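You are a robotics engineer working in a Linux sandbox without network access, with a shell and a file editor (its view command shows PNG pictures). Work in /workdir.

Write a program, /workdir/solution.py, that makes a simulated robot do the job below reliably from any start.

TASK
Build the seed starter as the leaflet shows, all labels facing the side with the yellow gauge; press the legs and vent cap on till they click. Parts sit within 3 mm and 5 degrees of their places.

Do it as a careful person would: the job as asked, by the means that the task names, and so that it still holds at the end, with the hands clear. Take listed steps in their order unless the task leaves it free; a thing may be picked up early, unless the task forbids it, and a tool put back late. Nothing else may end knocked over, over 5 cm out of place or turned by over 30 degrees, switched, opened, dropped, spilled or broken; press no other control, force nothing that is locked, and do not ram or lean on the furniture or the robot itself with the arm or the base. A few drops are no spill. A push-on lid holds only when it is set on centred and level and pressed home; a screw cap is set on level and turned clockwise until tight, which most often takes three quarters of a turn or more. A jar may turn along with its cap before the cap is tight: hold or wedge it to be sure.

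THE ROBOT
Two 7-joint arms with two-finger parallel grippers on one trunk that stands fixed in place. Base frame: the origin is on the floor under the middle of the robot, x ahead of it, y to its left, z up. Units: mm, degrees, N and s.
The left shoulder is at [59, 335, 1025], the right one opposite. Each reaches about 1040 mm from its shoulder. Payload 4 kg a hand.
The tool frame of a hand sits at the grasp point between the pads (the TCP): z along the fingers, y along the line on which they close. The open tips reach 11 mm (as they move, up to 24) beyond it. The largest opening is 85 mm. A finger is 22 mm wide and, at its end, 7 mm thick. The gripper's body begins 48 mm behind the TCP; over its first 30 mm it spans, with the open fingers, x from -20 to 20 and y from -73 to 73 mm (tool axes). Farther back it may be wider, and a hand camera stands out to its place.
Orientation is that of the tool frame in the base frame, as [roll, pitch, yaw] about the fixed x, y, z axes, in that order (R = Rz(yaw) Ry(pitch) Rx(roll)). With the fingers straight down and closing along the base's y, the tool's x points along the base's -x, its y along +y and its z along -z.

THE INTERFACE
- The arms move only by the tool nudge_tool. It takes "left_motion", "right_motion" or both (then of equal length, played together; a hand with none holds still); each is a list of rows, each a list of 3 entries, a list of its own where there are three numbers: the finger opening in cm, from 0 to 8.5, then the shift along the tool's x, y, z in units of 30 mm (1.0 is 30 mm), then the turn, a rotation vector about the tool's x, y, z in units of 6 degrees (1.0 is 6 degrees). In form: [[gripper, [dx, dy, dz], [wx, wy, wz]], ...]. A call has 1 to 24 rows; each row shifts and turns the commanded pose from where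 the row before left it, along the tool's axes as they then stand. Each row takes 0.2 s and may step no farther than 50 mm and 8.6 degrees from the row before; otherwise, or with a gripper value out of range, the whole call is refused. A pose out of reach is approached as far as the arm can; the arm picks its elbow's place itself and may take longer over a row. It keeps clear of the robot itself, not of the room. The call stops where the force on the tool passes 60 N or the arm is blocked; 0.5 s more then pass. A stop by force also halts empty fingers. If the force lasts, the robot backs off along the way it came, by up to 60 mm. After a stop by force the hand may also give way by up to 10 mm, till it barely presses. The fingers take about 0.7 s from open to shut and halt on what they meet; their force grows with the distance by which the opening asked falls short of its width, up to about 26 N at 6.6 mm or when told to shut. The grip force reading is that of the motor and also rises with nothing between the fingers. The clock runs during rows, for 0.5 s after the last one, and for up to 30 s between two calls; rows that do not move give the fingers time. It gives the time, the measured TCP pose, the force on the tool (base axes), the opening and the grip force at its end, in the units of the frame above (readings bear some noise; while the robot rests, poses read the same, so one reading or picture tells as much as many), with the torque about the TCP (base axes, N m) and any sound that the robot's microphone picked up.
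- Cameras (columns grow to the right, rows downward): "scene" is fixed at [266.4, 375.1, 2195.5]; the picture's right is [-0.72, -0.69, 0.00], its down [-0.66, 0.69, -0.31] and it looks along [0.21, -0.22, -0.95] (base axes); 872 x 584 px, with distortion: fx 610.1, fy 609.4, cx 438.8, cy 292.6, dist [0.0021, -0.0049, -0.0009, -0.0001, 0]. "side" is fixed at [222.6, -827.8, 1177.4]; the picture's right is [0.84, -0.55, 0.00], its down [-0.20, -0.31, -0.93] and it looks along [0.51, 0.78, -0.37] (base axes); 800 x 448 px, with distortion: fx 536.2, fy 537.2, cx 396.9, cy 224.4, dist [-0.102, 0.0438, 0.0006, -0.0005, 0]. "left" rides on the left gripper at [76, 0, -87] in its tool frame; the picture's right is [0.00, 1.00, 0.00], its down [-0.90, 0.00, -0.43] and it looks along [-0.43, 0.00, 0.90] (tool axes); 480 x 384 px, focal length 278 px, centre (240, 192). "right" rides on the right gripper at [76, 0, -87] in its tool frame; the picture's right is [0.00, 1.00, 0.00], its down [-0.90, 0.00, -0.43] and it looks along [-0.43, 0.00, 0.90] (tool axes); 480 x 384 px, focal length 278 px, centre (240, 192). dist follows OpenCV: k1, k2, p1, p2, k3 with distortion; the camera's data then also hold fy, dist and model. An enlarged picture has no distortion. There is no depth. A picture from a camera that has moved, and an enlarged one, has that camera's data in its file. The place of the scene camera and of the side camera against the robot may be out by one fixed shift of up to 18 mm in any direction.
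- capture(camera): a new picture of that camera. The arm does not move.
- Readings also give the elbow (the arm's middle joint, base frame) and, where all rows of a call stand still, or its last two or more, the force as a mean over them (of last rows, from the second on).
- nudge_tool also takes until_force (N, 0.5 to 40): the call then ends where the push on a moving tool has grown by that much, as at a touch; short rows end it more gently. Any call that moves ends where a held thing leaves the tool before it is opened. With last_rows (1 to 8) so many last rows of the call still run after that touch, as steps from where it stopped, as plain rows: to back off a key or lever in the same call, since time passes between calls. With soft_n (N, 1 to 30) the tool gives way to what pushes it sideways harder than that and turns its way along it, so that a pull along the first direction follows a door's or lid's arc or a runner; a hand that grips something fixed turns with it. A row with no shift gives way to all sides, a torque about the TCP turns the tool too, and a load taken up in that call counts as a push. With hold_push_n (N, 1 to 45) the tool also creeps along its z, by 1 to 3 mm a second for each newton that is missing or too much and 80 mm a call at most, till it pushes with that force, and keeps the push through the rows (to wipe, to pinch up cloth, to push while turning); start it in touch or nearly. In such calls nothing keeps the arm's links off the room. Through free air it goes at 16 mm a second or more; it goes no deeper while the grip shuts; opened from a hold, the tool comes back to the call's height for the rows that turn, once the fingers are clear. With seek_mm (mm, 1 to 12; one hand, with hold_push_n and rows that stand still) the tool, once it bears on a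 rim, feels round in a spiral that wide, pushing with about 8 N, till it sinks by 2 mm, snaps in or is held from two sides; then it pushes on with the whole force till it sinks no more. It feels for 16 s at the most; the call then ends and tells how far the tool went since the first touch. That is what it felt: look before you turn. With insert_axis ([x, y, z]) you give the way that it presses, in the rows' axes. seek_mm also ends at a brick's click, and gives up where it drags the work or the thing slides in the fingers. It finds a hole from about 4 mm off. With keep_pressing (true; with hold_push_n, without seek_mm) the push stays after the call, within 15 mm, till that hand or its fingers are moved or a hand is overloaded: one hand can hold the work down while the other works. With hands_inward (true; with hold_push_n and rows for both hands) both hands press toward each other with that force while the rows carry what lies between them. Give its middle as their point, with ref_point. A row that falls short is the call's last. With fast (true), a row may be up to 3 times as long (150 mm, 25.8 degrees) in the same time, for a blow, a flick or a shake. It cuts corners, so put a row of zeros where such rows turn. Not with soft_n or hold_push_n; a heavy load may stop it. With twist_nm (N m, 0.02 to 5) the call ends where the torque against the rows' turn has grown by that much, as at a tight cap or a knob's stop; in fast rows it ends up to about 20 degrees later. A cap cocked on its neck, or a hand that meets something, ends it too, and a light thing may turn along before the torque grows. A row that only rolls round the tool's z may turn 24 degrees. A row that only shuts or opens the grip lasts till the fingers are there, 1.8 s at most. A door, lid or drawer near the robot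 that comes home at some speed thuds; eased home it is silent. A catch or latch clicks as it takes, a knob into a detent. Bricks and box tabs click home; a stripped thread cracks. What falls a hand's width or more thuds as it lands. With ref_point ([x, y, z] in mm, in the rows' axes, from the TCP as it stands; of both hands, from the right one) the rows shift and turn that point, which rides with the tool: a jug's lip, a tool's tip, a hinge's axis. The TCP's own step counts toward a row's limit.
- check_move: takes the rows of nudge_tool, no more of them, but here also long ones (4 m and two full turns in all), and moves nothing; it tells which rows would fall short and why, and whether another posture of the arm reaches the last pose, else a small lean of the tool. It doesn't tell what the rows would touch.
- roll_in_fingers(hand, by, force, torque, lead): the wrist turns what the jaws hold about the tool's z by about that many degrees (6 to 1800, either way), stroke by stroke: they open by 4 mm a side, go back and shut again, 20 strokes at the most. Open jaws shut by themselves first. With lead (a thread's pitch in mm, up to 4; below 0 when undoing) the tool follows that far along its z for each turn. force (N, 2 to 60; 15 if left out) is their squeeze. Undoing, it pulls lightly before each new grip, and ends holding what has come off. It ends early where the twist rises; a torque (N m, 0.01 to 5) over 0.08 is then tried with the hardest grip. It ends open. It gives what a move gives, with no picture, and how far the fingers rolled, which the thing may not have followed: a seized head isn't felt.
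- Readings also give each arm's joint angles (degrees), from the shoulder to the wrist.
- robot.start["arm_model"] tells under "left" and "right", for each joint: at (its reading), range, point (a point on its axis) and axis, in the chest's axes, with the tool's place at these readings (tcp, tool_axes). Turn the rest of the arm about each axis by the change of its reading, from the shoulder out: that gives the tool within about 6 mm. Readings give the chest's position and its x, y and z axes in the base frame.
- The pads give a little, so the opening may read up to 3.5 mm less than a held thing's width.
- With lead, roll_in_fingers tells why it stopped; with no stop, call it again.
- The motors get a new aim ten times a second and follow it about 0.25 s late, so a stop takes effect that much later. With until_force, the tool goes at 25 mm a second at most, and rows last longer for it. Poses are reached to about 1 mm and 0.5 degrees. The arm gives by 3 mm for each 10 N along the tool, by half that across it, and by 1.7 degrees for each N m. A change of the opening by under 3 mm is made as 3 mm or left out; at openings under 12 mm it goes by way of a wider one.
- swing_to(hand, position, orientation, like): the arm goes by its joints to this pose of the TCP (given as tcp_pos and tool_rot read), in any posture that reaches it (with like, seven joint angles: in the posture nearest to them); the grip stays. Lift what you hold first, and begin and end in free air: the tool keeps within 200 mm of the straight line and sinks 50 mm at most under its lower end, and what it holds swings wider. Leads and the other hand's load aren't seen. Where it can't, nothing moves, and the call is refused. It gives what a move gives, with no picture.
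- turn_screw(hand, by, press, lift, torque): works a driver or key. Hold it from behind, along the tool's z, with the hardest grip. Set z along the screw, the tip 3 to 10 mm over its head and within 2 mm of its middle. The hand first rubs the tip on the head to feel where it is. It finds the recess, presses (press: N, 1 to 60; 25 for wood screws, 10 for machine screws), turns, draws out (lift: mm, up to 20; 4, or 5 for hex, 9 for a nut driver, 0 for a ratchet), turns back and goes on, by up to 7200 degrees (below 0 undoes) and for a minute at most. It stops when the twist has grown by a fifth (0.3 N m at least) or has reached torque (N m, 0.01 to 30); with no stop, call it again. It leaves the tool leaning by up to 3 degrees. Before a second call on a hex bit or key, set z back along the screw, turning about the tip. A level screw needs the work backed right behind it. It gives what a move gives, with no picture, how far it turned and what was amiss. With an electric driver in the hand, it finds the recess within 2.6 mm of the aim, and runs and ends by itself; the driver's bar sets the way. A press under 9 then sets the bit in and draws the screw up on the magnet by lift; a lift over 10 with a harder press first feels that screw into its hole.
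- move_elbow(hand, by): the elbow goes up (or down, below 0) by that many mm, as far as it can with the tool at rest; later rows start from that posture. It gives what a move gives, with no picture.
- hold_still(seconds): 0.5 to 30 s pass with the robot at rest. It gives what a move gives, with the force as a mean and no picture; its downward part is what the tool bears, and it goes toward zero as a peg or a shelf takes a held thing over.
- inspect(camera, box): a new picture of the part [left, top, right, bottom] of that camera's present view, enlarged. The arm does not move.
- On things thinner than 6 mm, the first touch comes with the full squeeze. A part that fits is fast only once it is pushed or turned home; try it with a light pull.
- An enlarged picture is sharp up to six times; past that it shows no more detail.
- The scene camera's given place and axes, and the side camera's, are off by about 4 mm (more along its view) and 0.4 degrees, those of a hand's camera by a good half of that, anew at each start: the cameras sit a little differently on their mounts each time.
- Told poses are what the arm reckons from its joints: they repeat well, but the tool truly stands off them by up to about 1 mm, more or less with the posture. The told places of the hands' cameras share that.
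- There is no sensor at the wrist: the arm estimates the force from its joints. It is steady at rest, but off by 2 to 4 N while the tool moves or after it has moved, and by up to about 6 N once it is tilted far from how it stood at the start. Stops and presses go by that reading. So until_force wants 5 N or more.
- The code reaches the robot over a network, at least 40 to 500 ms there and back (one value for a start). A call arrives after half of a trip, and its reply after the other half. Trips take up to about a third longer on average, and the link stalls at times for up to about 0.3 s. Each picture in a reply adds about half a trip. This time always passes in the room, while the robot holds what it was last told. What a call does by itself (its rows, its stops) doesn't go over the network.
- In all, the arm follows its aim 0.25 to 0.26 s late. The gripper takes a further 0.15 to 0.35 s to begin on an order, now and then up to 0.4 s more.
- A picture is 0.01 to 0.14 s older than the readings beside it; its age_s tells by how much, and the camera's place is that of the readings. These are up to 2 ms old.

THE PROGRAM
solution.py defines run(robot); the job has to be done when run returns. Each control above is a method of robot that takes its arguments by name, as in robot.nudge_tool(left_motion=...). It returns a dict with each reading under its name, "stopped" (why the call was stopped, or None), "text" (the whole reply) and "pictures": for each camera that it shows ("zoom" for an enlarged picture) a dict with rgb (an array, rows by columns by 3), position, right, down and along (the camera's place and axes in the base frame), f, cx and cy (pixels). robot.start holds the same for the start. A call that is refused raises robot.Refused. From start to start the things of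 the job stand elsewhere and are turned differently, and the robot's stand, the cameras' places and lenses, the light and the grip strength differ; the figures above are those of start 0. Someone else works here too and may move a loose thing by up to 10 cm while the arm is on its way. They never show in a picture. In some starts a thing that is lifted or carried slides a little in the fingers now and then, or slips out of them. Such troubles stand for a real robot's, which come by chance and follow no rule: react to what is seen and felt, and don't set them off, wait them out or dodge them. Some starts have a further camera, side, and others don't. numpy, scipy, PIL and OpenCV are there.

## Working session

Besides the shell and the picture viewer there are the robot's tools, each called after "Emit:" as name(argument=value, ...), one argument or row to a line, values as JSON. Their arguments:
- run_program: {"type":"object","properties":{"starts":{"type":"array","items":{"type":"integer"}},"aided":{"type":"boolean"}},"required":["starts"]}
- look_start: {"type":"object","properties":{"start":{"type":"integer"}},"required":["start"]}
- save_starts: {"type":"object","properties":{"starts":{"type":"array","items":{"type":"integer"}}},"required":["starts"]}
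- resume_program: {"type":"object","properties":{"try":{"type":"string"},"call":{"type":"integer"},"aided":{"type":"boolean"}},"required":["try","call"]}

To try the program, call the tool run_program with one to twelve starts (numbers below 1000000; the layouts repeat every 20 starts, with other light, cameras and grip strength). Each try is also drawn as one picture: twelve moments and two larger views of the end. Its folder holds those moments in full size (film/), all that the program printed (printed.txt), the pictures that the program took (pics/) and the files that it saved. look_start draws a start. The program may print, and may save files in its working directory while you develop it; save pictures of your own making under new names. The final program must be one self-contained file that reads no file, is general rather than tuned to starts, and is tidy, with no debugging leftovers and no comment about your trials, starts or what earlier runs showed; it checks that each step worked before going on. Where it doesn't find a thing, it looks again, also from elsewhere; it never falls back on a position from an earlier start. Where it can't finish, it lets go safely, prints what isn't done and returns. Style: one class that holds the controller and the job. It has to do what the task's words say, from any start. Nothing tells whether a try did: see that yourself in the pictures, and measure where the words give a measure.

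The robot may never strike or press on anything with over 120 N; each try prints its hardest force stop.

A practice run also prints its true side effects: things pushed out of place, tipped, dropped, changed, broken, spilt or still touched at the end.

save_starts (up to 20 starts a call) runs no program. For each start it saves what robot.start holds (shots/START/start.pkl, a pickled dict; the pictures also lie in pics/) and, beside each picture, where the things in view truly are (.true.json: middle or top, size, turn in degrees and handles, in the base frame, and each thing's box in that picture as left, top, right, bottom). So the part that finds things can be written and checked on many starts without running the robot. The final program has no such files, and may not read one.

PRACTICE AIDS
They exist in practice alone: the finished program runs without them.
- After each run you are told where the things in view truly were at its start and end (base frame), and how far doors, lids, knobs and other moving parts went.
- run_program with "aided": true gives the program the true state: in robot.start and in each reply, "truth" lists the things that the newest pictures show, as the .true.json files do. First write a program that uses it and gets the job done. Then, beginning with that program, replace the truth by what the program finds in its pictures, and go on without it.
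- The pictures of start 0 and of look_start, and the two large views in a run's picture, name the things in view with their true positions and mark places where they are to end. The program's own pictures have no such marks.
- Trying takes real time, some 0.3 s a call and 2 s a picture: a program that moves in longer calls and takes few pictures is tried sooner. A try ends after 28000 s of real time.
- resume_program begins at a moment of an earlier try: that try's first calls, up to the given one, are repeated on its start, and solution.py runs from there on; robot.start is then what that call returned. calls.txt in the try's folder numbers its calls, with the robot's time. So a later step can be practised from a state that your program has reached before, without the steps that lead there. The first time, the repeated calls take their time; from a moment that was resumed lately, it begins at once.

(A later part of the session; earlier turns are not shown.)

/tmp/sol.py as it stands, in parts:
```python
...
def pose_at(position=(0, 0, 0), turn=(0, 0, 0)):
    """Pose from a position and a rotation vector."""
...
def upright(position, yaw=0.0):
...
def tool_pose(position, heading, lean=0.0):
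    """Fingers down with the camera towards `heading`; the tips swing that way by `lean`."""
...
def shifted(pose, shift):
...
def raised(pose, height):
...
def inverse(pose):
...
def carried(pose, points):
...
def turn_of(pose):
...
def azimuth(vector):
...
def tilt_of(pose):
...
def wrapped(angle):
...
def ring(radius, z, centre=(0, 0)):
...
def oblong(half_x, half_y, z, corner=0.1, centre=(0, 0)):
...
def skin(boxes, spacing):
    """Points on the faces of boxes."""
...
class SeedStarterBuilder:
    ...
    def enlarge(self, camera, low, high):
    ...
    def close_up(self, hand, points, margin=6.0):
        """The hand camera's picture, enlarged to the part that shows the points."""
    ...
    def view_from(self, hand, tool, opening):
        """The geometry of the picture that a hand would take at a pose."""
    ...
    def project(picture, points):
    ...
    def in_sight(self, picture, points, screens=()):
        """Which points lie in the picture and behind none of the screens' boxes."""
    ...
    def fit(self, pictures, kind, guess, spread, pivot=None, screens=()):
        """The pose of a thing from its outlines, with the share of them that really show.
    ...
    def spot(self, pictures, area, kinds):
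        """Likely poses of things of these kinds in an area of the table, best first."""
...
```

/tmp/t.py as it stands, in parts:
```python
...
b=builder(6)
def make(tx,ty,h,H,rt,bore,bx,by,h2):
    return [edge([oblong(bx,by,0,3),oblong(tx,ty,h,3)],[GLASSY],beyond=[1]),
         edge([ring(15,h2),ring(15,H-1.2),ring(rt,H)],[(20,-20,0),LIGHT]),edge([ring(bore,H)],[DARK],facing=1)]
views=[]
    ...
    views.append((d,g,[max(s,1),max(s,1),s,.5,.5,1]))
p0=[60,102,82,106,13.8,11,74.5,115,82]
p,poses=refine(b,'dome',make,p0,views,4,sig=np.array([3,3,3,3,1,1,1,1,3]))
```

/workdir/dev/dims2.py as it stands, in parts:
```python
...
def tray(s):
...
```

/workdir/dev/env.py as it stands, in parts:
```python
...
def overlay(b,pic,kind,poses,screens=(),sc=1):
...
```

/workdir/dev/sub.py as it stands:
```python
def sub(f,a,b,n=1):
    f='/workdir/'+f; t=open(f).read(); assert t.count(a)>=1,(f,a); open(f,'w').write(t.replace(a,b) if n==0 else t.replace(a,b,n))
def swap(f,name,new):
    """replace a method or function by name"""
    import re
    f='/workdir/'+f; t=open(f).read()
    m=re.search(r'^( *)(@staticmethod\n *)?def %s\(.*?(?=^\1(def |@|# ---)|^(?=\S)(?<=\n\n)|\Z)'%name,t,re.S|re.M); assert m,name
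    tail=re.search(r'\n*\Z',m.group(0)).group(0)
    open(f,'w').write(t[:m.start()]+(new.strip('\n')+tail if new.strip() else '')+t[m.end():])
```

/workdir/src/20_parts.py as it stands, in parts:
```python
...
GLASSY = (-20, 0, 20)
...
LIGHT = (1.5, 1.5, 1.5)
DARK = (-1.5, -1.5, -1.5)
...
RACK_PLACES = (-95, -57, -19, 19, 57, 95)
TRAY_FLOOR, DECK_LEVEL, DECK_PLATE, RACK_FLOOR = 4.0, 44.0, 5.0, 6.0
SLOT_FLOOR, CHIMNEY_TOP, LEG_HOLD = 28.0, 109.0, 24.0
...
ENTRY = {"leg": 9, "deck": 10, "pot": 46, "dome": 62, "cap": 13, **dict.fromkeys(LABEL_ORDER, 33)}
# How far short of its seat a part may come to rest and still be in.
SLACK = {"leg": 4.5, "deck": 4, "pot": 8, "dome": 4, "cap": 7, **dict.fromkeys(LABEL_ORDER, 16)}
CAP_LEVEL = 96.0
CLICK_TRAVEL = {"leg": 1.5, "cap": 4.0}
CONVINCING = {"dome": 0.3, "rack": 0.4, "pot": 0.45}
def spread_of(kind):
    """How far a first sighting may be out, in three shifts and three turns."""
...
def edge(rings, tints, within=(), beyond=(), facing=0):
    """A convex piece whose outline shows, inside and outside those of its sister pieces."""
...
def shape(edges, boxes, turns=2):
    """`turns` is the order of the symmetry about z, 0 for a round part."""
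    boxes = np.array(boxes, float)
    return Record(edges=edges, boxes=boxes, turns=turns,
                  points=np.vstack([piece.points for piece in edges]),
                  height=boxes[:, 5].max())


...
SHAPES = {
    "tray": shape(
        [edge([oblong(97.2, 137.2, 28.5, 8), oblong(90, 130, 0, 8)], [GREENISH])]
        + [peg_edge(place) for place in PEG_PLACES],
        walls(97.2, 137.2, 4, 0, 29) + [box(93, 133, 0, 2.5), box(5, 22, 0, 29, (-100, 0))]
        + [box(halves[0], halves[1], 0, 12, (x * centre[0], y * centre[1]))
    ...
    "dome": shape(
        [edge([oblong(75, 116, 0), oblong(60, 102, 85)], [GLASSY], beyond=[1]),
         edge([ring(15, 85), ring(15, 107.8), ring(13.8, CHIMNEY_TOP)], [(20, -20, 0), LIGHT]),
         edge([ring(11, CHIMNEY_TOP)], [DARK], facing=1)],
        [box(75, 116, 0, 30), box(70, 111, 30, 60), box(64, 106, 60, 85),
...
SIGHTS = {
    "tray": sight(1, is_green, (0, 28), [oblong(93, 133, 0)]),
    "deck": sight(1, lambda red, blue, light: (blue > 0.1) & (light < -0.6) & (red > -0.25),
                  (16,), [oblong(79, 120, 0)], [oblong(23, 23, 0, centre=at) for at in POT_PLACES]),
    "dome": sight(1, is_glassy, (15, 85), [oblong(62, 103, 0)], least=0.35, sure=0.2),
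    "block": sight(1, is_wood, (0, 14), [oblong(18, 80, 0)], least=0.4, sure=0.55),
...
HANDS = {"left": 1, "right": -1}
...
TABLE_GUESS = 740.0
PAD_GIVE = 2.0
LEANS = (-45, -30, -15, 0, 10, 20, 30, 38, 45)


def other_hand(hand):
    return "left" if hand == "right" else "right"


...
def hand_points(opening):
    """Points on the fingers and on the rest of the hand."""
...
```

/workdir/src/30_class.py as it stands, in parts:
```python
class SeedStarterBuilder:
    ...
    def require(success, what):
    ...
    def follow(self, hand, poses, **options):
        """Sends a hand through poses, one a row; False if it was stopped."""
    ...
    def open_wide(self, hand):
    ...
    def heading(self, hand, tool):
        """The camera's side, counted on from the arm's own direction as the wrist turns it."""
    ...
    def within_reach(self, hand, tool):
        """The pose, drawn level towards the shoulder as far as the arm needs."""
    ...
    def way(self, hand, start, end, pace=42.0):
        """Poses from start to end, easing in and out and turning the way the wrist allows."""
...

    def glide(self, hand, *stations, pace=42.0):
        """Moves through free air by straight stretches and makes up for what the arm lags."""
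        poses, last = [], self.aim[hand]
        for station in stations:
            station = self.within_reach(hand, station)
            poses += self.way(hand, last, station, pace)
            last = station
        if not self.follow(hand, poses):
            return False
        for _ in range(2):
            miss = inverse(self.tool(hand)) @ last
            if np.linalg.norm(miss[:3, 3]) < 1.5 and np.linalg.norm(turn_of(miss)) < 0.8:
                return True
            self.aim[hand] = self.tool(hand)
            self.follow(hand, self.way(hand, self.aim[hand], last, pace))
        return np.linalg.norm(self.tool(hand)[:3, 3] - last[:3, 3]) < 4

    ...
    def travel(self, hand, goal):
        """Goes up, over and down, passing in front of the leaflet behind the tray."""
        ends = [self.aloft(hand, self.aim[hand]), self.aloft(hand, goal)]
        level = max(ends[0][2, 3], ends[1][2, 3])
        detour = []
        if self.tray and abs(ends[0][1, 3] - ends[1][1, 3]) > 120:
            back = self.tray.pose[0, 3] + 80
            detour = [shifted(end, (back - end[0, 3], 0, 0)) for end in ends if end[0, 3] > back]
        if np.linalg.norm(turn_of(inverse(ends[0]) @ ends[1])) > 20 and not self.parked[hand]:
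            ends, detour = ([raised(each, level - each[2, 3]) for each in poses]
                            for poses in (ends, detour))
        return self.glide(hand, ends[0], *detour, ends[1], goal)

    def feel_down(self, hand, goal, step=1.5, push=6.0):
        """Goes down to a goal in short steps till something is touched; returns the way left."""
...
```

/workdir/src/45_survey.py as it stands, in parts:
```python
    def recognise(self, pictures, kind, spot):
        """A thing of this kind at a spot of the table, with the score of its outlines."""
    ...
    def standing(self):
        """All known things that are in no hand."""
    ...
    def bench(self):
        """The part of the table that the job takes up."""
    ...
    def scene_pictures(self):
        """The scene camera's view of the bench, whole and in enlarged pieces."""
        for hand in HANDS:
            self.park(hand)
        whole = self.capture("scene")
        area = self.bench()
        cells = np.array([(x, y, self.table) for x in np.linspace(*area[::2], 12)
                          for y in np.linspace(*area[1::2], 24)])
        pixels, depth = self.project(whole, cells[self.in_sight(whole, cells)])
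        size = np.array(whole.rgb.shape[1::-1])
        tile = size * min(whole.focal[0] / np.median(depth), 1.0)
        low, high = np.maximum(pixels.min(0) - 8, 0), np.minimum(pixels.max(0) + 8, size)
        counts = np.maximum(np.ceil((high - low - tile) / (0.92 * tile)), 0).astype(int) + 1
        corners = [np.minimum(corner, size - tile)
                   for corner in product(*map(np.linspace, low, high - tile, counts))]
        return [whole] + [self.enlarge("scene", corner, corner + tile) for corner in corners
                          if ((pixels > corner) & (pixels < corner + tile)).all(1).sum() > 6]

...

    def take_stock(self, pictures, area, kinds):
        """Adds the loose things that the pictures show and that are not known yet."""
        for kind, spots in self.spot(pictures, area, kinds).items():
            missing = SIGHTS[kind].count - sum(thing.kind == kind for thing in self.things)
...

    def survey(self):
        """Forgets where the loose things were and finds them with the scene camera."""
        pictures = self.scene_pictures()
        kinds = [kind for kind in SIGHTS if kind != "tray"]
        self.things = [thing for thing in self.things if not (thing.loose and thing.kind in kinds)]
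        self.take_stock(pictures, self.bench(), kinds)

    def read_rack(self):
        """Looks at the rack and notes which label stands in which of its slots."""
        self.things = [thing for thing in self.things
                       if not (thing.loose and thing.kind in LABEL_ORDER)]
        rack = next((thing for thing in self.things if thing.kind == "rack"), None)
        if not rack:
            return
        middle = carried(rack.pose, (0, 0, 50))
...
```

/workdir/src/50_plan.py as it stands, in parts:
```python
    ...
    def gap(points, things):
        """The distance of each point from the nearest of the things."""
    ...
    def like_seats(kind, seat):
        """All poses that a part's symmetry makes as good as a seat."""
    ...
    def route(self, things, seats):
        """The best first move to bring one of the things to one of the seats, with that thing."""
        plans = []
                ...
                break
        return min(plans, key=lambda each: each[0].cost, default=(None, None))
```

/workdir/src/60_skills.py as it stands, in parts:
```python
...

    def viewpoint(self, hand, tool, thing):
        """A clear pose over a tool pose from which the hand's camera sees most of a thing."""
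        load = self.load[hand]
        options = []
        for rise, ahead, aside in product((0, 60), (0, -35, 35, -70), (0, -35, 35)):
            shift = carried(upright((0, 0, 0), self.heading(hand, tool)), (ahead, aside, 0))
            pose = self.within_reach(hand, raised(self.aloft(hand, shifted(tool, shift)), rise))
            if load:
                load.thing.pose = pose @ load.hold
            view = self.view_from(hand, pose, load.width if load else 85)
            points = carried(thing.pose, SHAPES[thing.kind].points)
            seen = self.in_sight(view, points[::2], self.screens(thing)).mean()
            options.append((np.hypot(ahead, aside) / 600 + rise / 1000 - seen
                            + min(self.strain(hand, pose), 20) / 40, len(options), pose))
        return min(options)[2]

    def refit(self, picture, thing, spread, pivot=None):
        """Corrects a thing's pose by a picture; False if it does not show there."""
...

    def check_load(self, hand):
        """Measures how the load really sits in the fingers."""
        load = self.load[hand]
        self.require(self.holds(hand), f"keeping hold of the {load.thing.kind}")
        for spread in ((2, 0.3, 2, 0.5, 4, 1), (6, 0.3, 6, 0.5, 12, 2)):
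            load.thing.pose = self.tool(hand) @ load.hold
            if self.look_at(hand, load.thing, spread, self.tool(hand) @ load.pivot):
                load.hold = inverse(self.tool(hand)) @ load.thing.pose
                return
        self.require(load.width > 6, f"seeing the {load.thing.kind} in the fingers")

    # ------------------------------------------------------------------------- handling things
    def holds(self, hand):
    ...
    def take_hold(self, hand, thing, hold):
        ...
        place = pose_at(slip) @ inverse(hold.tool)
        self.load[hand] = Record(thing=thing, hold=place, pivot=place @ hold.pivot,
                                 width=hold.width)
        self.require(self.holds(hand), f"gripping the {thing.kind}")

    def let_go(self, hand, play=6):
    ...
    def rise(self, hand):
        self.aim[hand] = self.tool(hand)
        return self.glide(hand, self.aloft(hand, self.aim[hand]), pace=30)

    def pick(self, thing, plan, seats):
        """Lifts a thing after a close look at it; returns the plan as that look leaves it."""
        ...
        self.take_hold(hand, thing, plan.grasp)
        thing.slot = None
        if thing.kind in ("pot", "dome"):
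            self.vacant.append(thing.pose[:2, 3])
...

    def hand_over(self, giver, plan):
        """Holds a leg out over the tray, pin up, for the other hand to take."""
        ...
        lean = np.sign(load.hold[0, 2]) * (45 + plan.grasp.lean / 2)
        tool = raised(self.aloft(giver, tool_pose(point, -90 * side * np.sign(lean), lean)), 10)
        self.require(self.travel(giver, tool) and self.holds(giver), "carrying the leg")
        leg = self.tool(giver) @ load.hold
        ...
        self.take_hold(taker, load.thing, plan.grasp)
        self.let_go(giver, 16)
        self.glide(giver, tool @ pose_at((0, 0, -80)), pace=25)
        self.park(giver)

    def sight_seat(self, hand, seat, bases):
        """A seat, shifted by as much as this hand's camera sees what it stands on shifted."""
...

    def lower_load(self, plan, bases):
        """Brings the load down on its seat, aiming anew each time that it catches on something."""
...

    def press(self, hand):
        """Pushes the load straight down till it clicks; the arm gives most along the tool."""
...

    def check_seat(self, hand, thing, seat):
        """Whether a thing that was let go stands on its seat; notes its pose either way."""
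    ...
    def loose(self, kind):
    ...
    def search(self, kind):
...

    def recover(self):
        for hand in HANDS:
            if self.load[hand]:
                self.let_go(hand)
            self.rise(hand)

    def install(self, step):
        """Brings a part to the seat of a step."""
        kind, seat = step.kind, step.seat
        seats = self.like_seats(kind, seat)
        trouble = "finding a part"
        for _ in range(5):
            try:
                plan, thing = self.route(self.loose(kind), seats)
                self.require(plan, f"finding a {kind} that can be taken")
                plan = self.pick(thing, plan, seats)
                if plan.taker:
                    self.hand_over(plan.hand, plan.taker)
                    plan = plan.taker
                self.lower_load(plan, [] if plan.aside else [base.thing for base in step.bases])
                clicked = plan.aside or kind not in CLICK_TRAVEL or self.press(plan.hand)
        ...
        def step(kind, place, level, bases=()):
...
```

```bash
cd /workdir; python - <<'E'
t=open('/tmp/t.py').read()
t=t.replace("def make(tx,ty,h,H,rt,bore,bx,by,h2):","def make(tx,ty,h,r,bore,h2,cb,ct,H=107.5,rt=13.6,bx=75,by=116):").replace("oblong(bx,by,0,3),oblong(tx,ty,h,3)","oblong(bx,by,0,cb),oblong(tx,ty,h,ct)").replace("ring(15,h2),ring(15,H-1.2)","ring(r,h2),ring(r,H-1.2)")
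t=t.replace("p0=[60,102,82,106,13.8,11,74.5,115,82]","p0=[60,102,82,15,11,82,4,4]").replace("[3,3,3,3,1,1,1,1,3]","[3,3,3,1,1,3,3,3]")
t+='''
ims=[overlay(b,v[0].pic,'dome',[T],v[0].screens,2) for v,T in zip(views,poses)]
cv2.imwrite('/tmp/m.jpg',np.hstack(ims[:2]))
'''
open('/tmp/t.py','w').write(t)
E
python /tmp/t.py
```

```text
[ 60.67 103.48  80.17  15.04  10.9   81.91  -0.     4.14] 499.6
[ 60.14 101.95  81.4   14.99  10.87  82.76   3.49   5.19] 250.4
[ 60.39 102.11  81.25  15.02  10.88  82.74   3.78   5.27] 266.5
[ 60.37 101.98  81.32  15.    10.87  82.82   4.22   5.47] 238.5
[761.5 440.3 739.1 | yaw 30.8 tilt 0.2]
[580.5 79.4 877.5 | yaw 0.4 tilt 0.8]
[614.6 69.6 789.4 | yaw -0.2 tilt 0.7]
[615.4 69.0 789.1 | yaw 0.0 tilt 0.3]
[615.6 69.0 789.1 | yaw -0.1 tilt 0.2]
[615.0 68.7 790.0 | yaw 0.1 tilt 0.3]
[616.0 68.7 789.2 | yaw 0.1 tilt 0.2]
[613.3 73.2 792.5 | yaw 0.2 tilt 1.7]
[612.1 72.1 796.2 | yaw 2.0 tilt 0.5]
```

View /tmp/m.jpg

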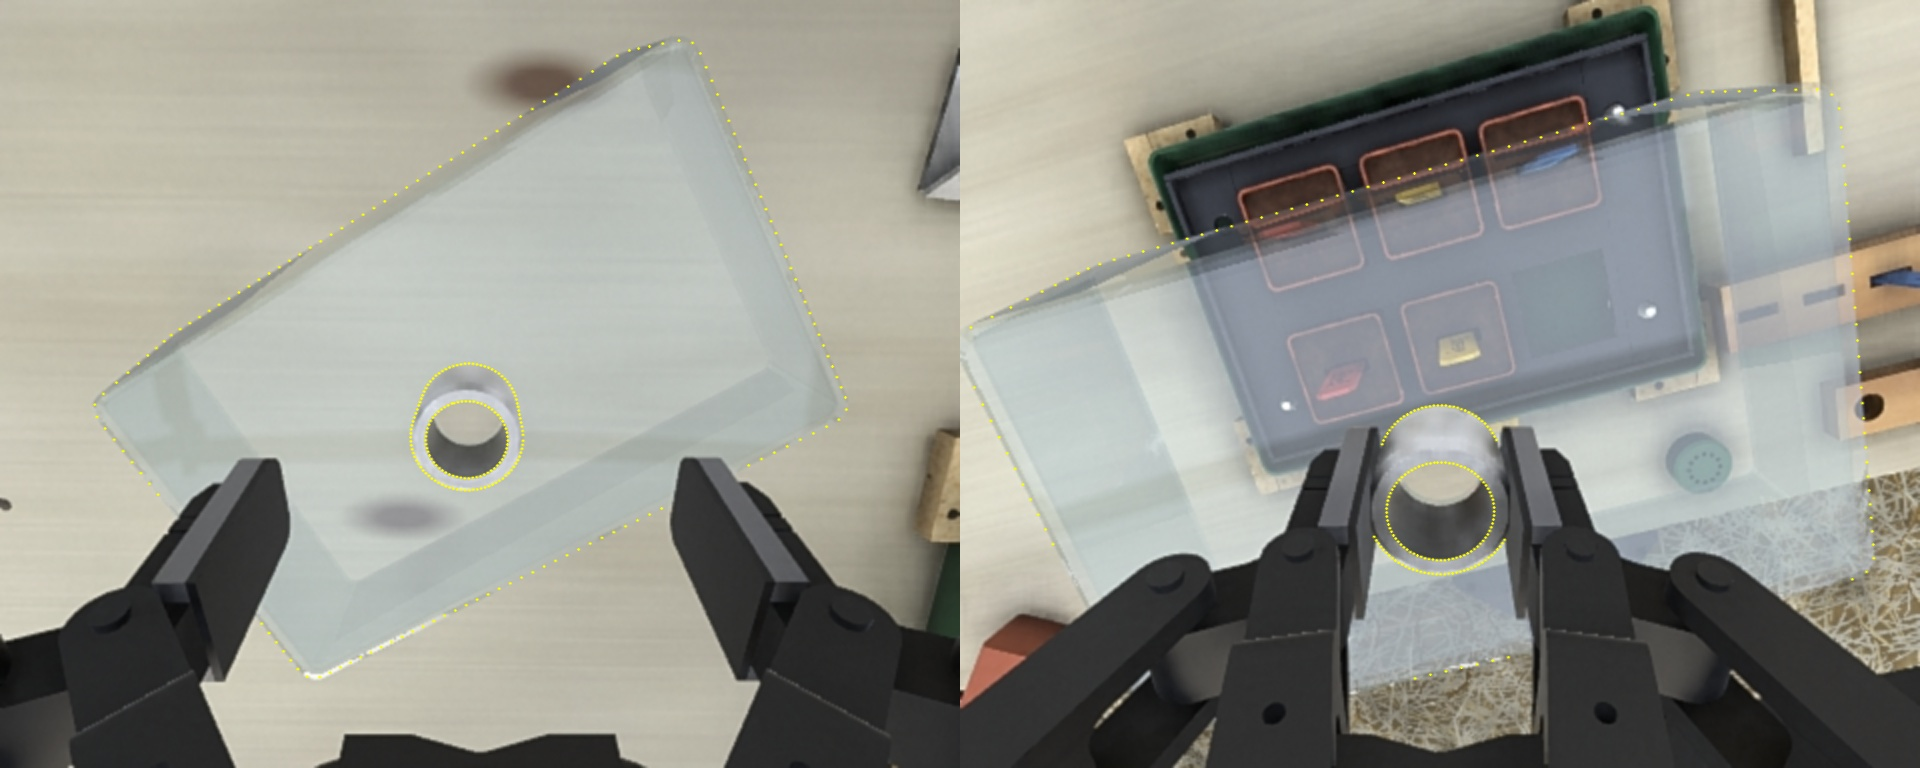

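```bash
cd /workdir; python - <<'E'
exec(open('/workdir/dev/sub.py').read())
f='src/20_parts.py'
sub(f,"""        [edge([oblong(75, 116, 0), oblong(60, 102, 85)], [GLASSY], beyond=[1]),
         edge([ring(15, 85), ring(15, 107.8), ring(13.8, CHIMNEY_TOP)], [(20, -20, 0), LIGHT]),
         edge([ring(11, CHIMNEY_TOP)], [DARK], facing=1)],""","""        [edge([oblong(75, 116, 0, 4), oblong(60.3, 102, 81.3, 5.4)], [GLASSY], beyond=[1]),
         edge([ring(15, 82.7), ring(15, 106.3), ring(13.6, 107.5)], [(20, -20, 0), LIGHT]),
         edge([ring(10.9, 107.5)], [DARK], facing=1)],""")
sub(f,"""                  height=boxes[:, 5].max())""","""                  corners=np.array([skin([each], 500) for each in boxes]), skin=skin(boxes, 14),
                  height=boxes[:, 5].max())""")
sub(f,"DECK_PLATE, RACK_FLOOR = 4.0, 44.0, 5.0, 6.0","DECK_PLATE, RACK_FLOOR = 4.0, 44.0, 5.5, 6.0")
sub(f,'CLICK_TRAVEL = {"leg": 1.5, "cap": 4.0}','CLICKING = ("leg", "cap")')
sub(f,'"dome": 4, "cap": 7,','"dome": 4, "cap": 6.5,')

f='src/30_class.py'
swap(f,'lowest','''
    def bulk(self, hand):
        """Points on a hand and its load, in the tool's frame."""
        load = self.load[hand]
        if not load:
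            return np.vstack(hand_points(round(self.grip[hand])))
        return np.vstack([*hand_points(round(load.width)),
                          carried(load.hold, SHAPES[load.thing.kind].skin)])

    def lowest(self, hand, tool):
        return carried(tool, self.bulk(hand))[:, 2].min()

    def relief(self):
        """Heights over the bench in cells, with the leaflet and all things somewhat widened."""
        heights = np.full((GRID, GRID), self.table + 12, np.float32)
        boxes = [corners for thing in self.standing()
                 for corners in carried(thing.pose, SHAPES[thing.kind].corners)]
        for corners in sorted(boxes, key=lambda corners: corners[:, 2].max()):
            cv2.fillConvexPoly(heights, cv2.convexHull(cells(corners)),
                               max(float(corners[:, 2].max()), self.table + 12))
        (left, near), (_, far) = cells(self.tray.pose[:3, 3] + [(150, -240, 0), (0, 240, 0)])
        slope = self.table + np.minimum(1.2 * CELL * np.arange(GRID - left), 230)
        heights[near:far, left:] = np.maximum(heights[near:far, left:], slope)
        return cv2.dilate(heights, cv2.getStructuringElement(cv2.MORPH_ELLIPSE, (9, 9)))

    def headroom(self, hand, tools):
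        """For each pose, the least height of the tool at which hand and load pass over all."""
        relief, bulk = self.relief(), self.bulk(hand)
        points = [carried(tool, bulk) for tool in tools]
        return np.array([tool[2, 3] + 15 + (relief[tuple(cells(each).T[::-1])] - each[:, 2]).max()
                         for tool, each in zip(tools, points)])
''')
swap(f,'aloft','''
    def above_all(self, hand, tool):
        """The pose, raised till the hand and its load clear the highest thing on the table."""
        tops = [carried(thing.pose, SHAPES[thing.kind].points)[:, 2].max()
                for thing in self.standing()]
        clear = max([self.table + CHIMNEY_TOP, *tops]) + 22
        return raised(tool, max(clear - self.lowest(hand, tool), 0))

    def aloft(self, hand, tool):
        """The pose at travelling height; a load goes no higher than it has to."""
        if not self.load[hand]:
            return self.above_all(hand, tool)
        return raised(tool, max(self.headroom(hand, [tool])[0] - tool[2, 3], 0))

    def carry(self, hand, goal):
        """Takes the load to a goal by the lowest of a few bows, away from the table's edge."""
        start = self.aim[hand]
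        line = [start] + self.way(hand, start, goal, 30)
        run = (goal - start)[:3, 3] * (1, 1, 0)
        share = np.linspace(0, 1, len(line))
        share = share * share * (3 - 2 * share)
        apart = abs(np.subtract.outer(*[np.arange(len(line))] * 2))
        bows = []
        for bend in (0, -0.5, 0.5, -1, 1):
            poses = [shifted(pose, bend * each * (1 - each) * np.cross(run, (0, 0, 1)))
                     for pose, each in zip(line, share)]
            needs = self.headroom(hand, poses)
            needs[[0, -1]] = np.maximum(needs[[0, -1]], (start[2, 3], goal[2, 3]))
            levels = (needs - 16 * np.maximum(apart - 1, 0)).max(1)
            poses = [self.within_reach(hand, raised(pose, level - pose[2, 3]))
                     for pose, level in zip(poses, levels)]
            brink = np.maximum(self.tray.pose[0, 3] - 110 - np.array(poses)[:, 0, 3], 0)
            strain = np.minimum(self.strain(hand, np.array(poses)), 30)
            bows.append((np.mean(levels + brink / 2 + strain) + 4 * abs(bend), len(bows), poses))
        poses = min(bows)[2]
        return self.glide(hand, goal, lead=self.way(hand, start, poses[0], 30) + poses[1:], pace=30)
''')
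sub(f,"""    def glide(self, hand, *stations, pace=42.0):
        \"\"\"Moves through free air by straight stretches and makes up for what the arm lags.\"\"\"
        poses, last = [], self.aim[hand]
""","""    def glide(self, hand, *stations, lead=(), pace=42.0):
        \"\"\"Moves through free air by straight stretches and makes up for what the arm lags.\"\"\"
        poses, last = list(lead), [self.aim[hand], *lead][-1]
""")
sub(f,"""            self.aim[hand] = self.tool(hand)
            self.follow(hand, self.way(hand, self.aim[hand], last, pace))
""","""            self.aim[hand] = self.tool(hand)
            if not self.follow(hand, self.way(hand, self.aim[hand], last, pace)):
                return False
""")
sub(f,"""        ends = [self.aloft(hand, self.aim[hand]), self.aloft(hand, goal)]
""","""        ends = [self.above_all(hand, self.aim[hand]), self.above_all(hand, goal)]
""")
sub('src/20_parts.py',"""def other_hand(hand):""","""def cells(points):
    \"\"\"Columns and rows of points in a plan of the table.\"\"\"
    return np.clip(points[:, :2] / CELL + (0, GRID / 2), 0, GRID - 1).round().astype(np.int32)


def other_hand(hand):""")
sub('src/20_parts.py',"PAD_GIVE = 2.0","PAD_GIVE = 2.0\nCELL, GRID = 5.0, 360")

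f='src/45_survey.py'
swap(f,'take_stock','''
    def has_room(self, thing):
        """Whether a thing's core is clear of all other known things."""
        corners = SHAPES[thing.kind].corners.reshape(-1, 3)
        core = 0.5 * (corners + corners.mean(0))
        return self.gap(carried(thing.pose, [*core, core.mean(0)]), self.standing()).min() > 0

    def take_stock(self, pictures, area, kinds):
        """Adds the loose things that the pictures show and that are not known yet."""
        for kind, spots in self.spot(pictures, area, kinds).items():
            missing = SIGHTS[kind].count - sum(thing.kind == kind for thing in self.things)
            found = [self.recognise(pictures, kind, spot) for spot in spots if missing]
            for thing in sorted(found, key=lambda thing: -thing.score):
                if missing and thing.score > SIGHTS[kind].sure and self.has_room(thing):
                    self.things.append(thing)
                    missing -= 1

    def forget(self, thing):
        self.things = [other for other in self.things if other is not thing]
''')
swap(f,'survey','''
    def survey(self):
        """Finds the loose things with the scene camera and forgets those that are gone."""
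        pictures = self.scene_pictures()
        for thing in self.standing():
            if thing.loose and thing.kind in SIGHTS:
                pose, score = self.fit(pictures, thing.kind, thing.pose, spread_of(thing.kind),
                                       screens=self.screens(thing))
                if score < SIGHTS[thing.kind].sure:
                    self.forget(thing)
                elif np.linalg.norm(pose - thing.pose) > 2.2 * spread_of(thing.kind)[0]:
                    thing.pose, thing.exact = pose, False
        self.take_stock(pictures, self.bench(), [kind for kind in SIGHTS if kind != "tray"])
''')
sub(f,"""        return [whole] + [self.enlarge("scene", corner, corner + tile) for corner in corners
                          if ((pixels > corner) & (pixels < corner + tile)).all(1).sum() > 6]""","""        return [self.enlarge("scene", corner, corner + tile) for corner in corners
                if ((pixels > corner) & (pixels < corner + tile)).all(1).sum() > 2]""")
sub(f,"cells = np.array([(x, y, self.table)","grid = np.array([(x, y, self.table)")
sub(f,"                          for y in np.linspace(*area[1::2], 24)])\n        pixels, depth = self.project(whole, cells[self.in_sight(whole, cells)])","                         for y in np.linspace(*area[1::2], 24)])\n        pixels, depth = self.project(whole, grid[self.in_sight(whole, grid)])")
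sub(f,"The scene camera's view of the bench, whole and in enlarged pieces.","The scene camera's view of the bench in enlarged pieces.")

f='src/50_plan.py'
sub(f,"return min(plans, key=lambda each: each[0].cost, default=(None, None))","""return min(plans, default=(None, None), key=lambda each: each[0].cost
                   + np.linalg.norm((each[1].pose - seats[0])[:2, 3]) / 60)""")

f='src/60_skills.py'
swap(f,'viewpoint','''
    def viewpoint(self, hand, tool, thing):
        """A clear pose over a tool pose from which the hand's camera sees most of a thing."""
        load = self.load[hand]
        options = []
        for rise, ahead, aside in product((0, 30, 60), (0, -35, 35, -70), (0, -35, 35)):
            shift = carried(upright((0, 0, 0), self.heading(hand, tool)), (ahead, aside, 0))
            pose = self.within_reach(hand, raised(self.aloft(hand, shifted(tool, shift)), rise))
            if load:
                load.thing.pose = pose @ load.hold
            view = self.view_from(hand, pose, load.width if load else 85)
            points = carried(thing.pose, SHAPES[thing.kind].points)
            seen = self.in_sight(view, points[::2], self.screens(thing)).mean()
            options.append((np.hypot(ahead, aside) / 600 + pose[2, 3] / (300 if load else 1000)
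                            - seen + min(self.strain(hand, pose), 20) / 40, len(options), pose))
        return min(options)[2]
''')
swap(f,'refit','''
    def refit(self, picture, thing, *spreads, pivot=None, least=None):
        """Corrects a thing's pose by a picture, by a wider spread only if that fits far better."""
        best = least or CONVINCING.get(thing.kind, 0.55)
        guess, found = thing.pose, False
        for spread in spreads:
            pose, score = self.fit([picture], thing.kind, guess, spread, pivot,
                                   self.screens(thing))
            if score > best:
                thing.pose, best, found = pose, score + 0.08, True
            if best > 0.95:
                break
        return found
''')
swap(f,'look_at','''
    def look_at(self, hand, thing, *spreads, pivot=None):
        points = carried(thing.pose, SHAPES[thing.kind].points)
        return self.refit(self.close_up(hand, points, 12), thing, *spreads, pivot=pivot)
''')
swap(f,'check_load','''
    def check_load(self, hand):
        """Measures how the load really sits in the fingers."""
        load, tool = self.load[hand], self.tool(hand)
        self.require(self.holds(hand), f"keeping hold of the {load.thing.kind}")
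        load.thing.pose = tool @ load.hold
        seen = self.look_at(hand, load.thing, (1, 0.3, 1, 0.5, 1.2, 0.7), (2, 0.3, 2, 0.5, 4, 1),
                            (6, 0.3, 6, 0.5, 12, 2), pivot=tool @ load.pivot)
        self.require(seen or load.width > 6, f"seeing the {load.thing.kind} in the fingers")
        load.hold = inverse(tool) @ load.thing.pose
''')
sub(f,"""pivot=place @ hold.pivot,
                                 width=hold.width)""","""pivot=place @ hold.pivot,
                                 width=hold.width, origin=thing.pose, slot=thing.slot)
        thing.slot = None""")
sub(f,"        thing.slot = None\n        if thing.kind in","        if thing.kind in")
sub(f,"""tool = raised(self.aloft(giver, tool_pose(point, -90 * side * np.sign(lean), lean)), 10)
        self.require(self.travel(giver, tool) and""","""tool = self.above_all(giver, tool_pose(point, -90 * side * np.sign(lean), lean))
        self.require(self.carry(giver, tool) and""")
sub(f,"""        self.let_go(giver, 16)
""","""        self.load[taker].origin = self.tray.pose @ pose_at((0, 0, TRAY_FLOOR))
        self.let_go(giver, 16)
""")
swap(f,'sight_seat','''
    @staticmethod
    def settle(thing, step):
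        """Notes a seated thing's place and turn as seen, but upright and at its seat's height."""
        top = carried(thing.pose, (0, 0, SHAPES[thing.kind].height))
        turn = turn_of(inverse(step.seat) @ thing.pose)[2] if SHAPES[thing.kind].turns else 0
        thing.pose = upright((*top[:2], step.seat[2, 3]),
                             azimuth(step.seat[:3, 0]) + wrapped(2 * turn) / 2)

    @staticmethod
    def seat_of(step):
        """Where a step's part belongs, given where the parts under it were last seen."""
        moves = [base.thing.pose @ inverse(base.seat) for base in step.bases]
        return np.mean(moves, 0) @ step.seat if moves else step.seat

    def sight_bases(self, hand, step):
        """Looks at what a part is to stand on, with the hand that is to set it there."""
        points = np.vstack([carried(base.thing.pose, SHAPES[base.kind].points)
                            for base in step.bases])
        picture = self.close_up(hand, points, 7)
        moves, unseen = [], []
        for base in step.bases:
            before = base.thing.pose
            if self.refit(picture, base.thing, (1.5, 1.5, 0.3, 0.2, 0.2, 0.5),
                          least=0.15 if step.kind == "dome" else None):
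                self.settle(base.thing, base)
                moves.append((base.thing.pose - before)[:3, 3])
            else:
                unseen.append(base.thing)
        for thing in unseen if moves else ():
            thing.pose = shifted(thing.pose, np.mean(moves, 0))
''')
swap(f,'lower_load','''
    def lower_load(self, hand, step, spin, drop=0.0):
        """Brings the load down on a seat, aiming anew each time that it catches on something."""
        load, kind = self.load[hand], step.kind
        entry = ENTRY[kind] - drop if step.bases or load.slot else 5
        for nudge in ((0, 0), (0, 0), (1.5, 0), (-1.5, 0), (0, 1.5), (0, -1.5)):
            goal = self.seat_of(step) @ spin @ inverse(load.hold)
            view = (self.viewpoint(hand, goal, step.bases[0].thing) if len(step.bases) == 1
                    else self.aloft(hand, goal))
            self.require(self.carry(hand, view), f"carrying the {kind}")
            self.check_load(hand)
            if step.bases:
                self.sight_bases(hand, step)
            goal = shifted(self.seat_of(step), (*nudge, drop)) @ spin @ inverse(load.hold)
            over = self.aloft(hand, goal)
            lead = self.way(hand, self.aim[hand], raised(over, max(
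                self.aim[hand][2, 3] - over[2, 3], 0)), 30)
            self.require(self.glide(hand, raised(goal, entry + 7), lead=lead, pace=30),
                         f"bringing the {kind} down")
            beyond = 0 if drop else 5
            short = self.feel_down(hand, raised(goal, -beyond), 2.5 if entry > 20 else 1.2) - beyond
            self.require(self.holds(hand), f"keeping hold of the {kind}")
            if short < SLACK[kind]:
                return short
            self.rise(hand)
        raise RuntimeError(f"fitting the {kind} in")

    def set_down(self, hand, place):
        """Puts the load down in a clear place."""
        load = self.load[hand]
        self.lower_load(hand, Record(kind=load.thing.kind, seat=place, bases=[]), np.eye(4))
        self.let_go(hand)
        self.rise(hand)
''')
swap(f,'check_seat','''
    def check_seat(self, hand, thing, step):
        """Whether a thing that was let go stands on its seat; notes its pose either way."""
        seat = min(self.like_seats(thing.kind, self.seat_of(step)),
                   key=lambda seat: np.linalg.norm(seat - thing.pose))
        thing.pose = seat
        self.open_wide(hand)
        self.travel(hand, self.viewpoint(hand, self.aim[hand], thing))
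        self.require(self.look_at(hand, thing, (1.5, 1.5, 2, 1.5, 1.5, 1.5), (4, 4, 5, 4, 4, 4)),
                     f"seeing the {thing.kind} on its seat")
        shape, miss = SHAPES[thing.kind], inverse(seat) @ thing.pose
        middle = np.array([0, 0, shape.height / 2])
        return (np.linalg.norm((carried(miss, middle) - middle)[:2]) < 3.5
                and (carried(miss, shape.points) - shape.points)[:, 2].max() < 4.2
                and np.linalg.norm(turn_of(miss)[:2 + bool(shape.turns)]) < 4.5)
''')
swap(f,'recover','''
    def recover(self):
        """Gets both hands empty and clear; a load that is still held goes back to its place."""
        for hand in sorted(HANDS, key=lambda hand: bool(self.holds(hand))):
            load = self.load[hand]
            if self.holds(hand):
                self.rise(hand)
                try:
                    self.set_down(hand, min(
                        self.like_seats(load.thing.kind, load.origin) if tilt_of(load.origin) < 20
                        else [load.origin],
                        key=lambda place: self.strain(hand, place @ inverse(load.hold))))
                    load.thing.slot = load.slot
                except RuntimeError:
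                    pass
            if self.load[hand]:
                self.let_go(hand)
                self.forget(load.thing)
            self.rise(hand)
''')
swap(f,'install','''
    def try_step(self, step):
        """Fetches a part and seats it, or sets it where it can be taken better."""
        kind, seat = step.kind, self.seat_of(step)
        seats = self.like_seats(kind, seat)
        plan, thing = self.route(self.loose(kind), seats)
        self.require(plan, f"finding a {kind} that can be taken")
        plan = self.pick(thing, plan, seats)
        if plan.aside:
            self.set_down(plan.hand, plan.seat)
            thing.barred = []
            return
        if plan.taker:
            self.hand_over(plan.hand, plan.taker)
            plan = plan.taker
        self.lower_load(plan.hand, step, inverse(seat) @ plan.seat, plan.drop)
        clicked = kind not in CLICKING or self.press(plan.hand)
        self.let_go(plan.hand)
        thing.barred = []
        self.rise(plan.hand)
        if self.check_seat(plan.hand, thing, step) and clicked:
            self.settle(thing, step)
            thing.loose, step.thing = False, thing

    def install(self, step):
        """Does one step of the leaflet, looking for its part again after each mishap."""
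        trouble = f"seating the {step.kind}"
        for _ in range(6):
            try:
                self.try_step(step)
            except (RuntimeError, self.robot.Refused) as error:
                trouble = error
                self.recover()
                self.search(step.kind)
            if step.thing:
                return
        raise RuntimeError(trouble)
''')
E
grep -n "self.aloft" src/*.py; cat dev/t_stock.py dev/t_plan.py
```

```text
src/30_class.py:219:        self.glide(hand, raised(self.aloft(hand, self.aim[hand]), 50))
src/45_survey.py:44:                if cost < 6 and self.aloft(hand, tool)[2, 3] < tool[2, 3] + 5]
src/45_survey.py:83:        self.glide(hand, self.aloft(hand, tool))
src/60_skills.py:10:            pose = self.within_reach(hand, raised(self.aloft(hand, shifted(tool, shift)), rise))
src/60_skills.py:88:        return self.glide(hand, self.aloft(hand, self.aim[hand]), pace=30)
src/60_skills.py:100:        self.require(self.travel(hand, self.aloft(hand, tool)), f"reaching the {thing.kind}")
src/60_skills.py:174:                    else self.aloft(hand, goal))
src/60_skills.py:180:            over = self.aloft(hand, goal)
import sys; sys.path.insert(0,'dev')
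from env import *
for s in map(int,sys.argv[1:]):
    b=builder(s)
    L=lambda n,c: b.unpack(pickle.load(open(f'data/s{s}/{n}.pkl','rb')),c)
    sp=b.spot([L('scene','scene')],(300,-450,1000,450),['tray'])['tray'][0]
    hp=[L('tray_left','left'),L('tray_right','right')]
    sh=b.spot(hp[:1],(sp[0]-200,sp[1]-250,sp[0]+200,sp[1]+250),['tray'])['tray']
    tr=b.recognise(hp,'tray',sh[0]); tr.pose=upright((*tr.pose[:2,3],740),wrapped(2*turn_of(tr.pose)[2])/2); tr.loose=False
    sc=[L(n,'scene') for n in('sceneL','sceneR')]
    seen=b.recognise(sc,'tray',sp); seen,ss=b.fit(sc,'tray',seen.pose,(8,8,12,.4,.4,1))
    if abs(wrapped(turn_of(seen)[2]-turn_of(tr.pose)[2]))>90: seen=seen@upright((0,0,0),180)
    b.camera_error['scene']=tr.pose@inverse(seen)
    sc=[L(n,'scene') for n in('scene','sceneL','sceneR')]
    b.tray=tr; b.things=[tr]
    b.take_stock(sc,b.bench(),[k for k in SIGHTS if k!='tray'])
    truth=json.load(open(f'shots/{s}/pics/000_scene.true.json'))['things']
    out=[]
    for k in SIGHTS:
        o=[]
        for th in b.things:
            if th.kind!=k or k=='tray': continue
            mid=middle_of(th); e=''; yaw=azimuth(th.pose[:3,2 if k=='leg' else 1])
            for t in truth:
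                if t['name'].split()[-1]==k and np.hypot(*(mid-t['centre'])[:2])<30:
                    dy=wrapped(yaw-t['yaw']); dy=dy if k=='leg' else (dy+90)%180-90
                    e='(%.0f,%.0f°)'%(np.linalg.norm(mid-t['centre']),dy)
            o.append('%.2f%s'%(th.score,e))
        if k!='tray': out.append(k+('!!' if len(o)!=SIGHTS[k].count else '')+' '+' '.join(o))
    print(s,tr.pose[:2,3].round(),'; '.join(out),flush=True)
    for t in truth:
        if 'label' in t['name']:
            b.things.append(Record(kind=t['name'].replace(' pot',''),pose=upright(np.array(t['centre'])-(0,0,40),wrapped(2*(t['yaw']+90))/2),loose=True,barred=[]))
    pickle.dump(b.things,open(f'data/s{s}/things.pkl','wb'))
import sys; sys.path.insert(0,'dev')
from env import *
def S(p): return 'NONE' if not p else '%s%.1f/%d%s%s%s'%(p.hand[0].upper(),p.cost,p.grasp.lean,'' if p.play==16 else 'p%d'%p.play,'D' if p.drop else '','w%d'%p.grasp.width if p.grasp.width in (18,72) else '')
for s in map(int,sys.argv[1:]):
    t0=time.time(); b=builder(s); b.things=pickle.load(open(f'data/s{s}/things.pkl','rb')); b.tray=b.things[0]; T=b.tray.pose
    loose=lambda k:[t for t in b.things if t.kind==k and t.loose]
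    out=['%d %s'%(s,T[:2,3].round())]
    o=[]
    for l in loose('leg'):
        p=b.plan(l,b.giving_grasps(l),None)
        if p and p.cost<3: o.append(S(p)); continue
        seats=[lying(T[:3,3]+(0,0,11),yaw,50)@inverse(b.level_frame(l)) for yaw in range(0,360,30)]
        seats=[upright(T[:3,3]+(0,0,3),yaw)@inverse(b.level_frame(l)) for yaw in range(0,360,30)]
        q=b.plan(l,b.freeing_grasps(l),seats); o.append('(%s>%s w%s)'%(S(p),S(q),q and q.grasp.width))
    out.append('give '+' '.join(o)); o=[]
    for l,pl in zip(loose('leg'),PEG_PLACES):
        seat=T@pose_at((*pl,3)); gs=[grasp((0,0,24),0,lean,16) for lean in (0,10,20,30,38)]
        o.append('|'.join(S(b.plan(l,gs,b.like_seats('leg',seat),[h],False)) for h in HANDS)); l.pose=seat; l.loose=False
    
    steps=[('deck',(0,0,43))]+[('pot',(*p,3)) for p in POT_PLACES]+[(k,(*p,28)) for k,p in zip(LABEL_ORDER*2,POT_PLACES)]+[('dome',(0,0,48)),('cap',(0,0,144))]
    o=[]
    for k,at in steps:
        seat=T@pose_at(at); c=[(b.plan(t,b.grasps(t),b.like_seats(k,seat)),t) for t in loose(k)]
        if not c: o.append(k[:3]+':?'); continue
        p,t=min(c,key=lambda x:x[0].cost if x[0] else 1e9); o.append(k[:3]+':'+S(p)); t.pose=seat; t.loose=False
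    print('; '.join(out),' '.join(x for x in o if 'NONE' in x),'t%.0f'%(time.time()-t0),flush=True)
```

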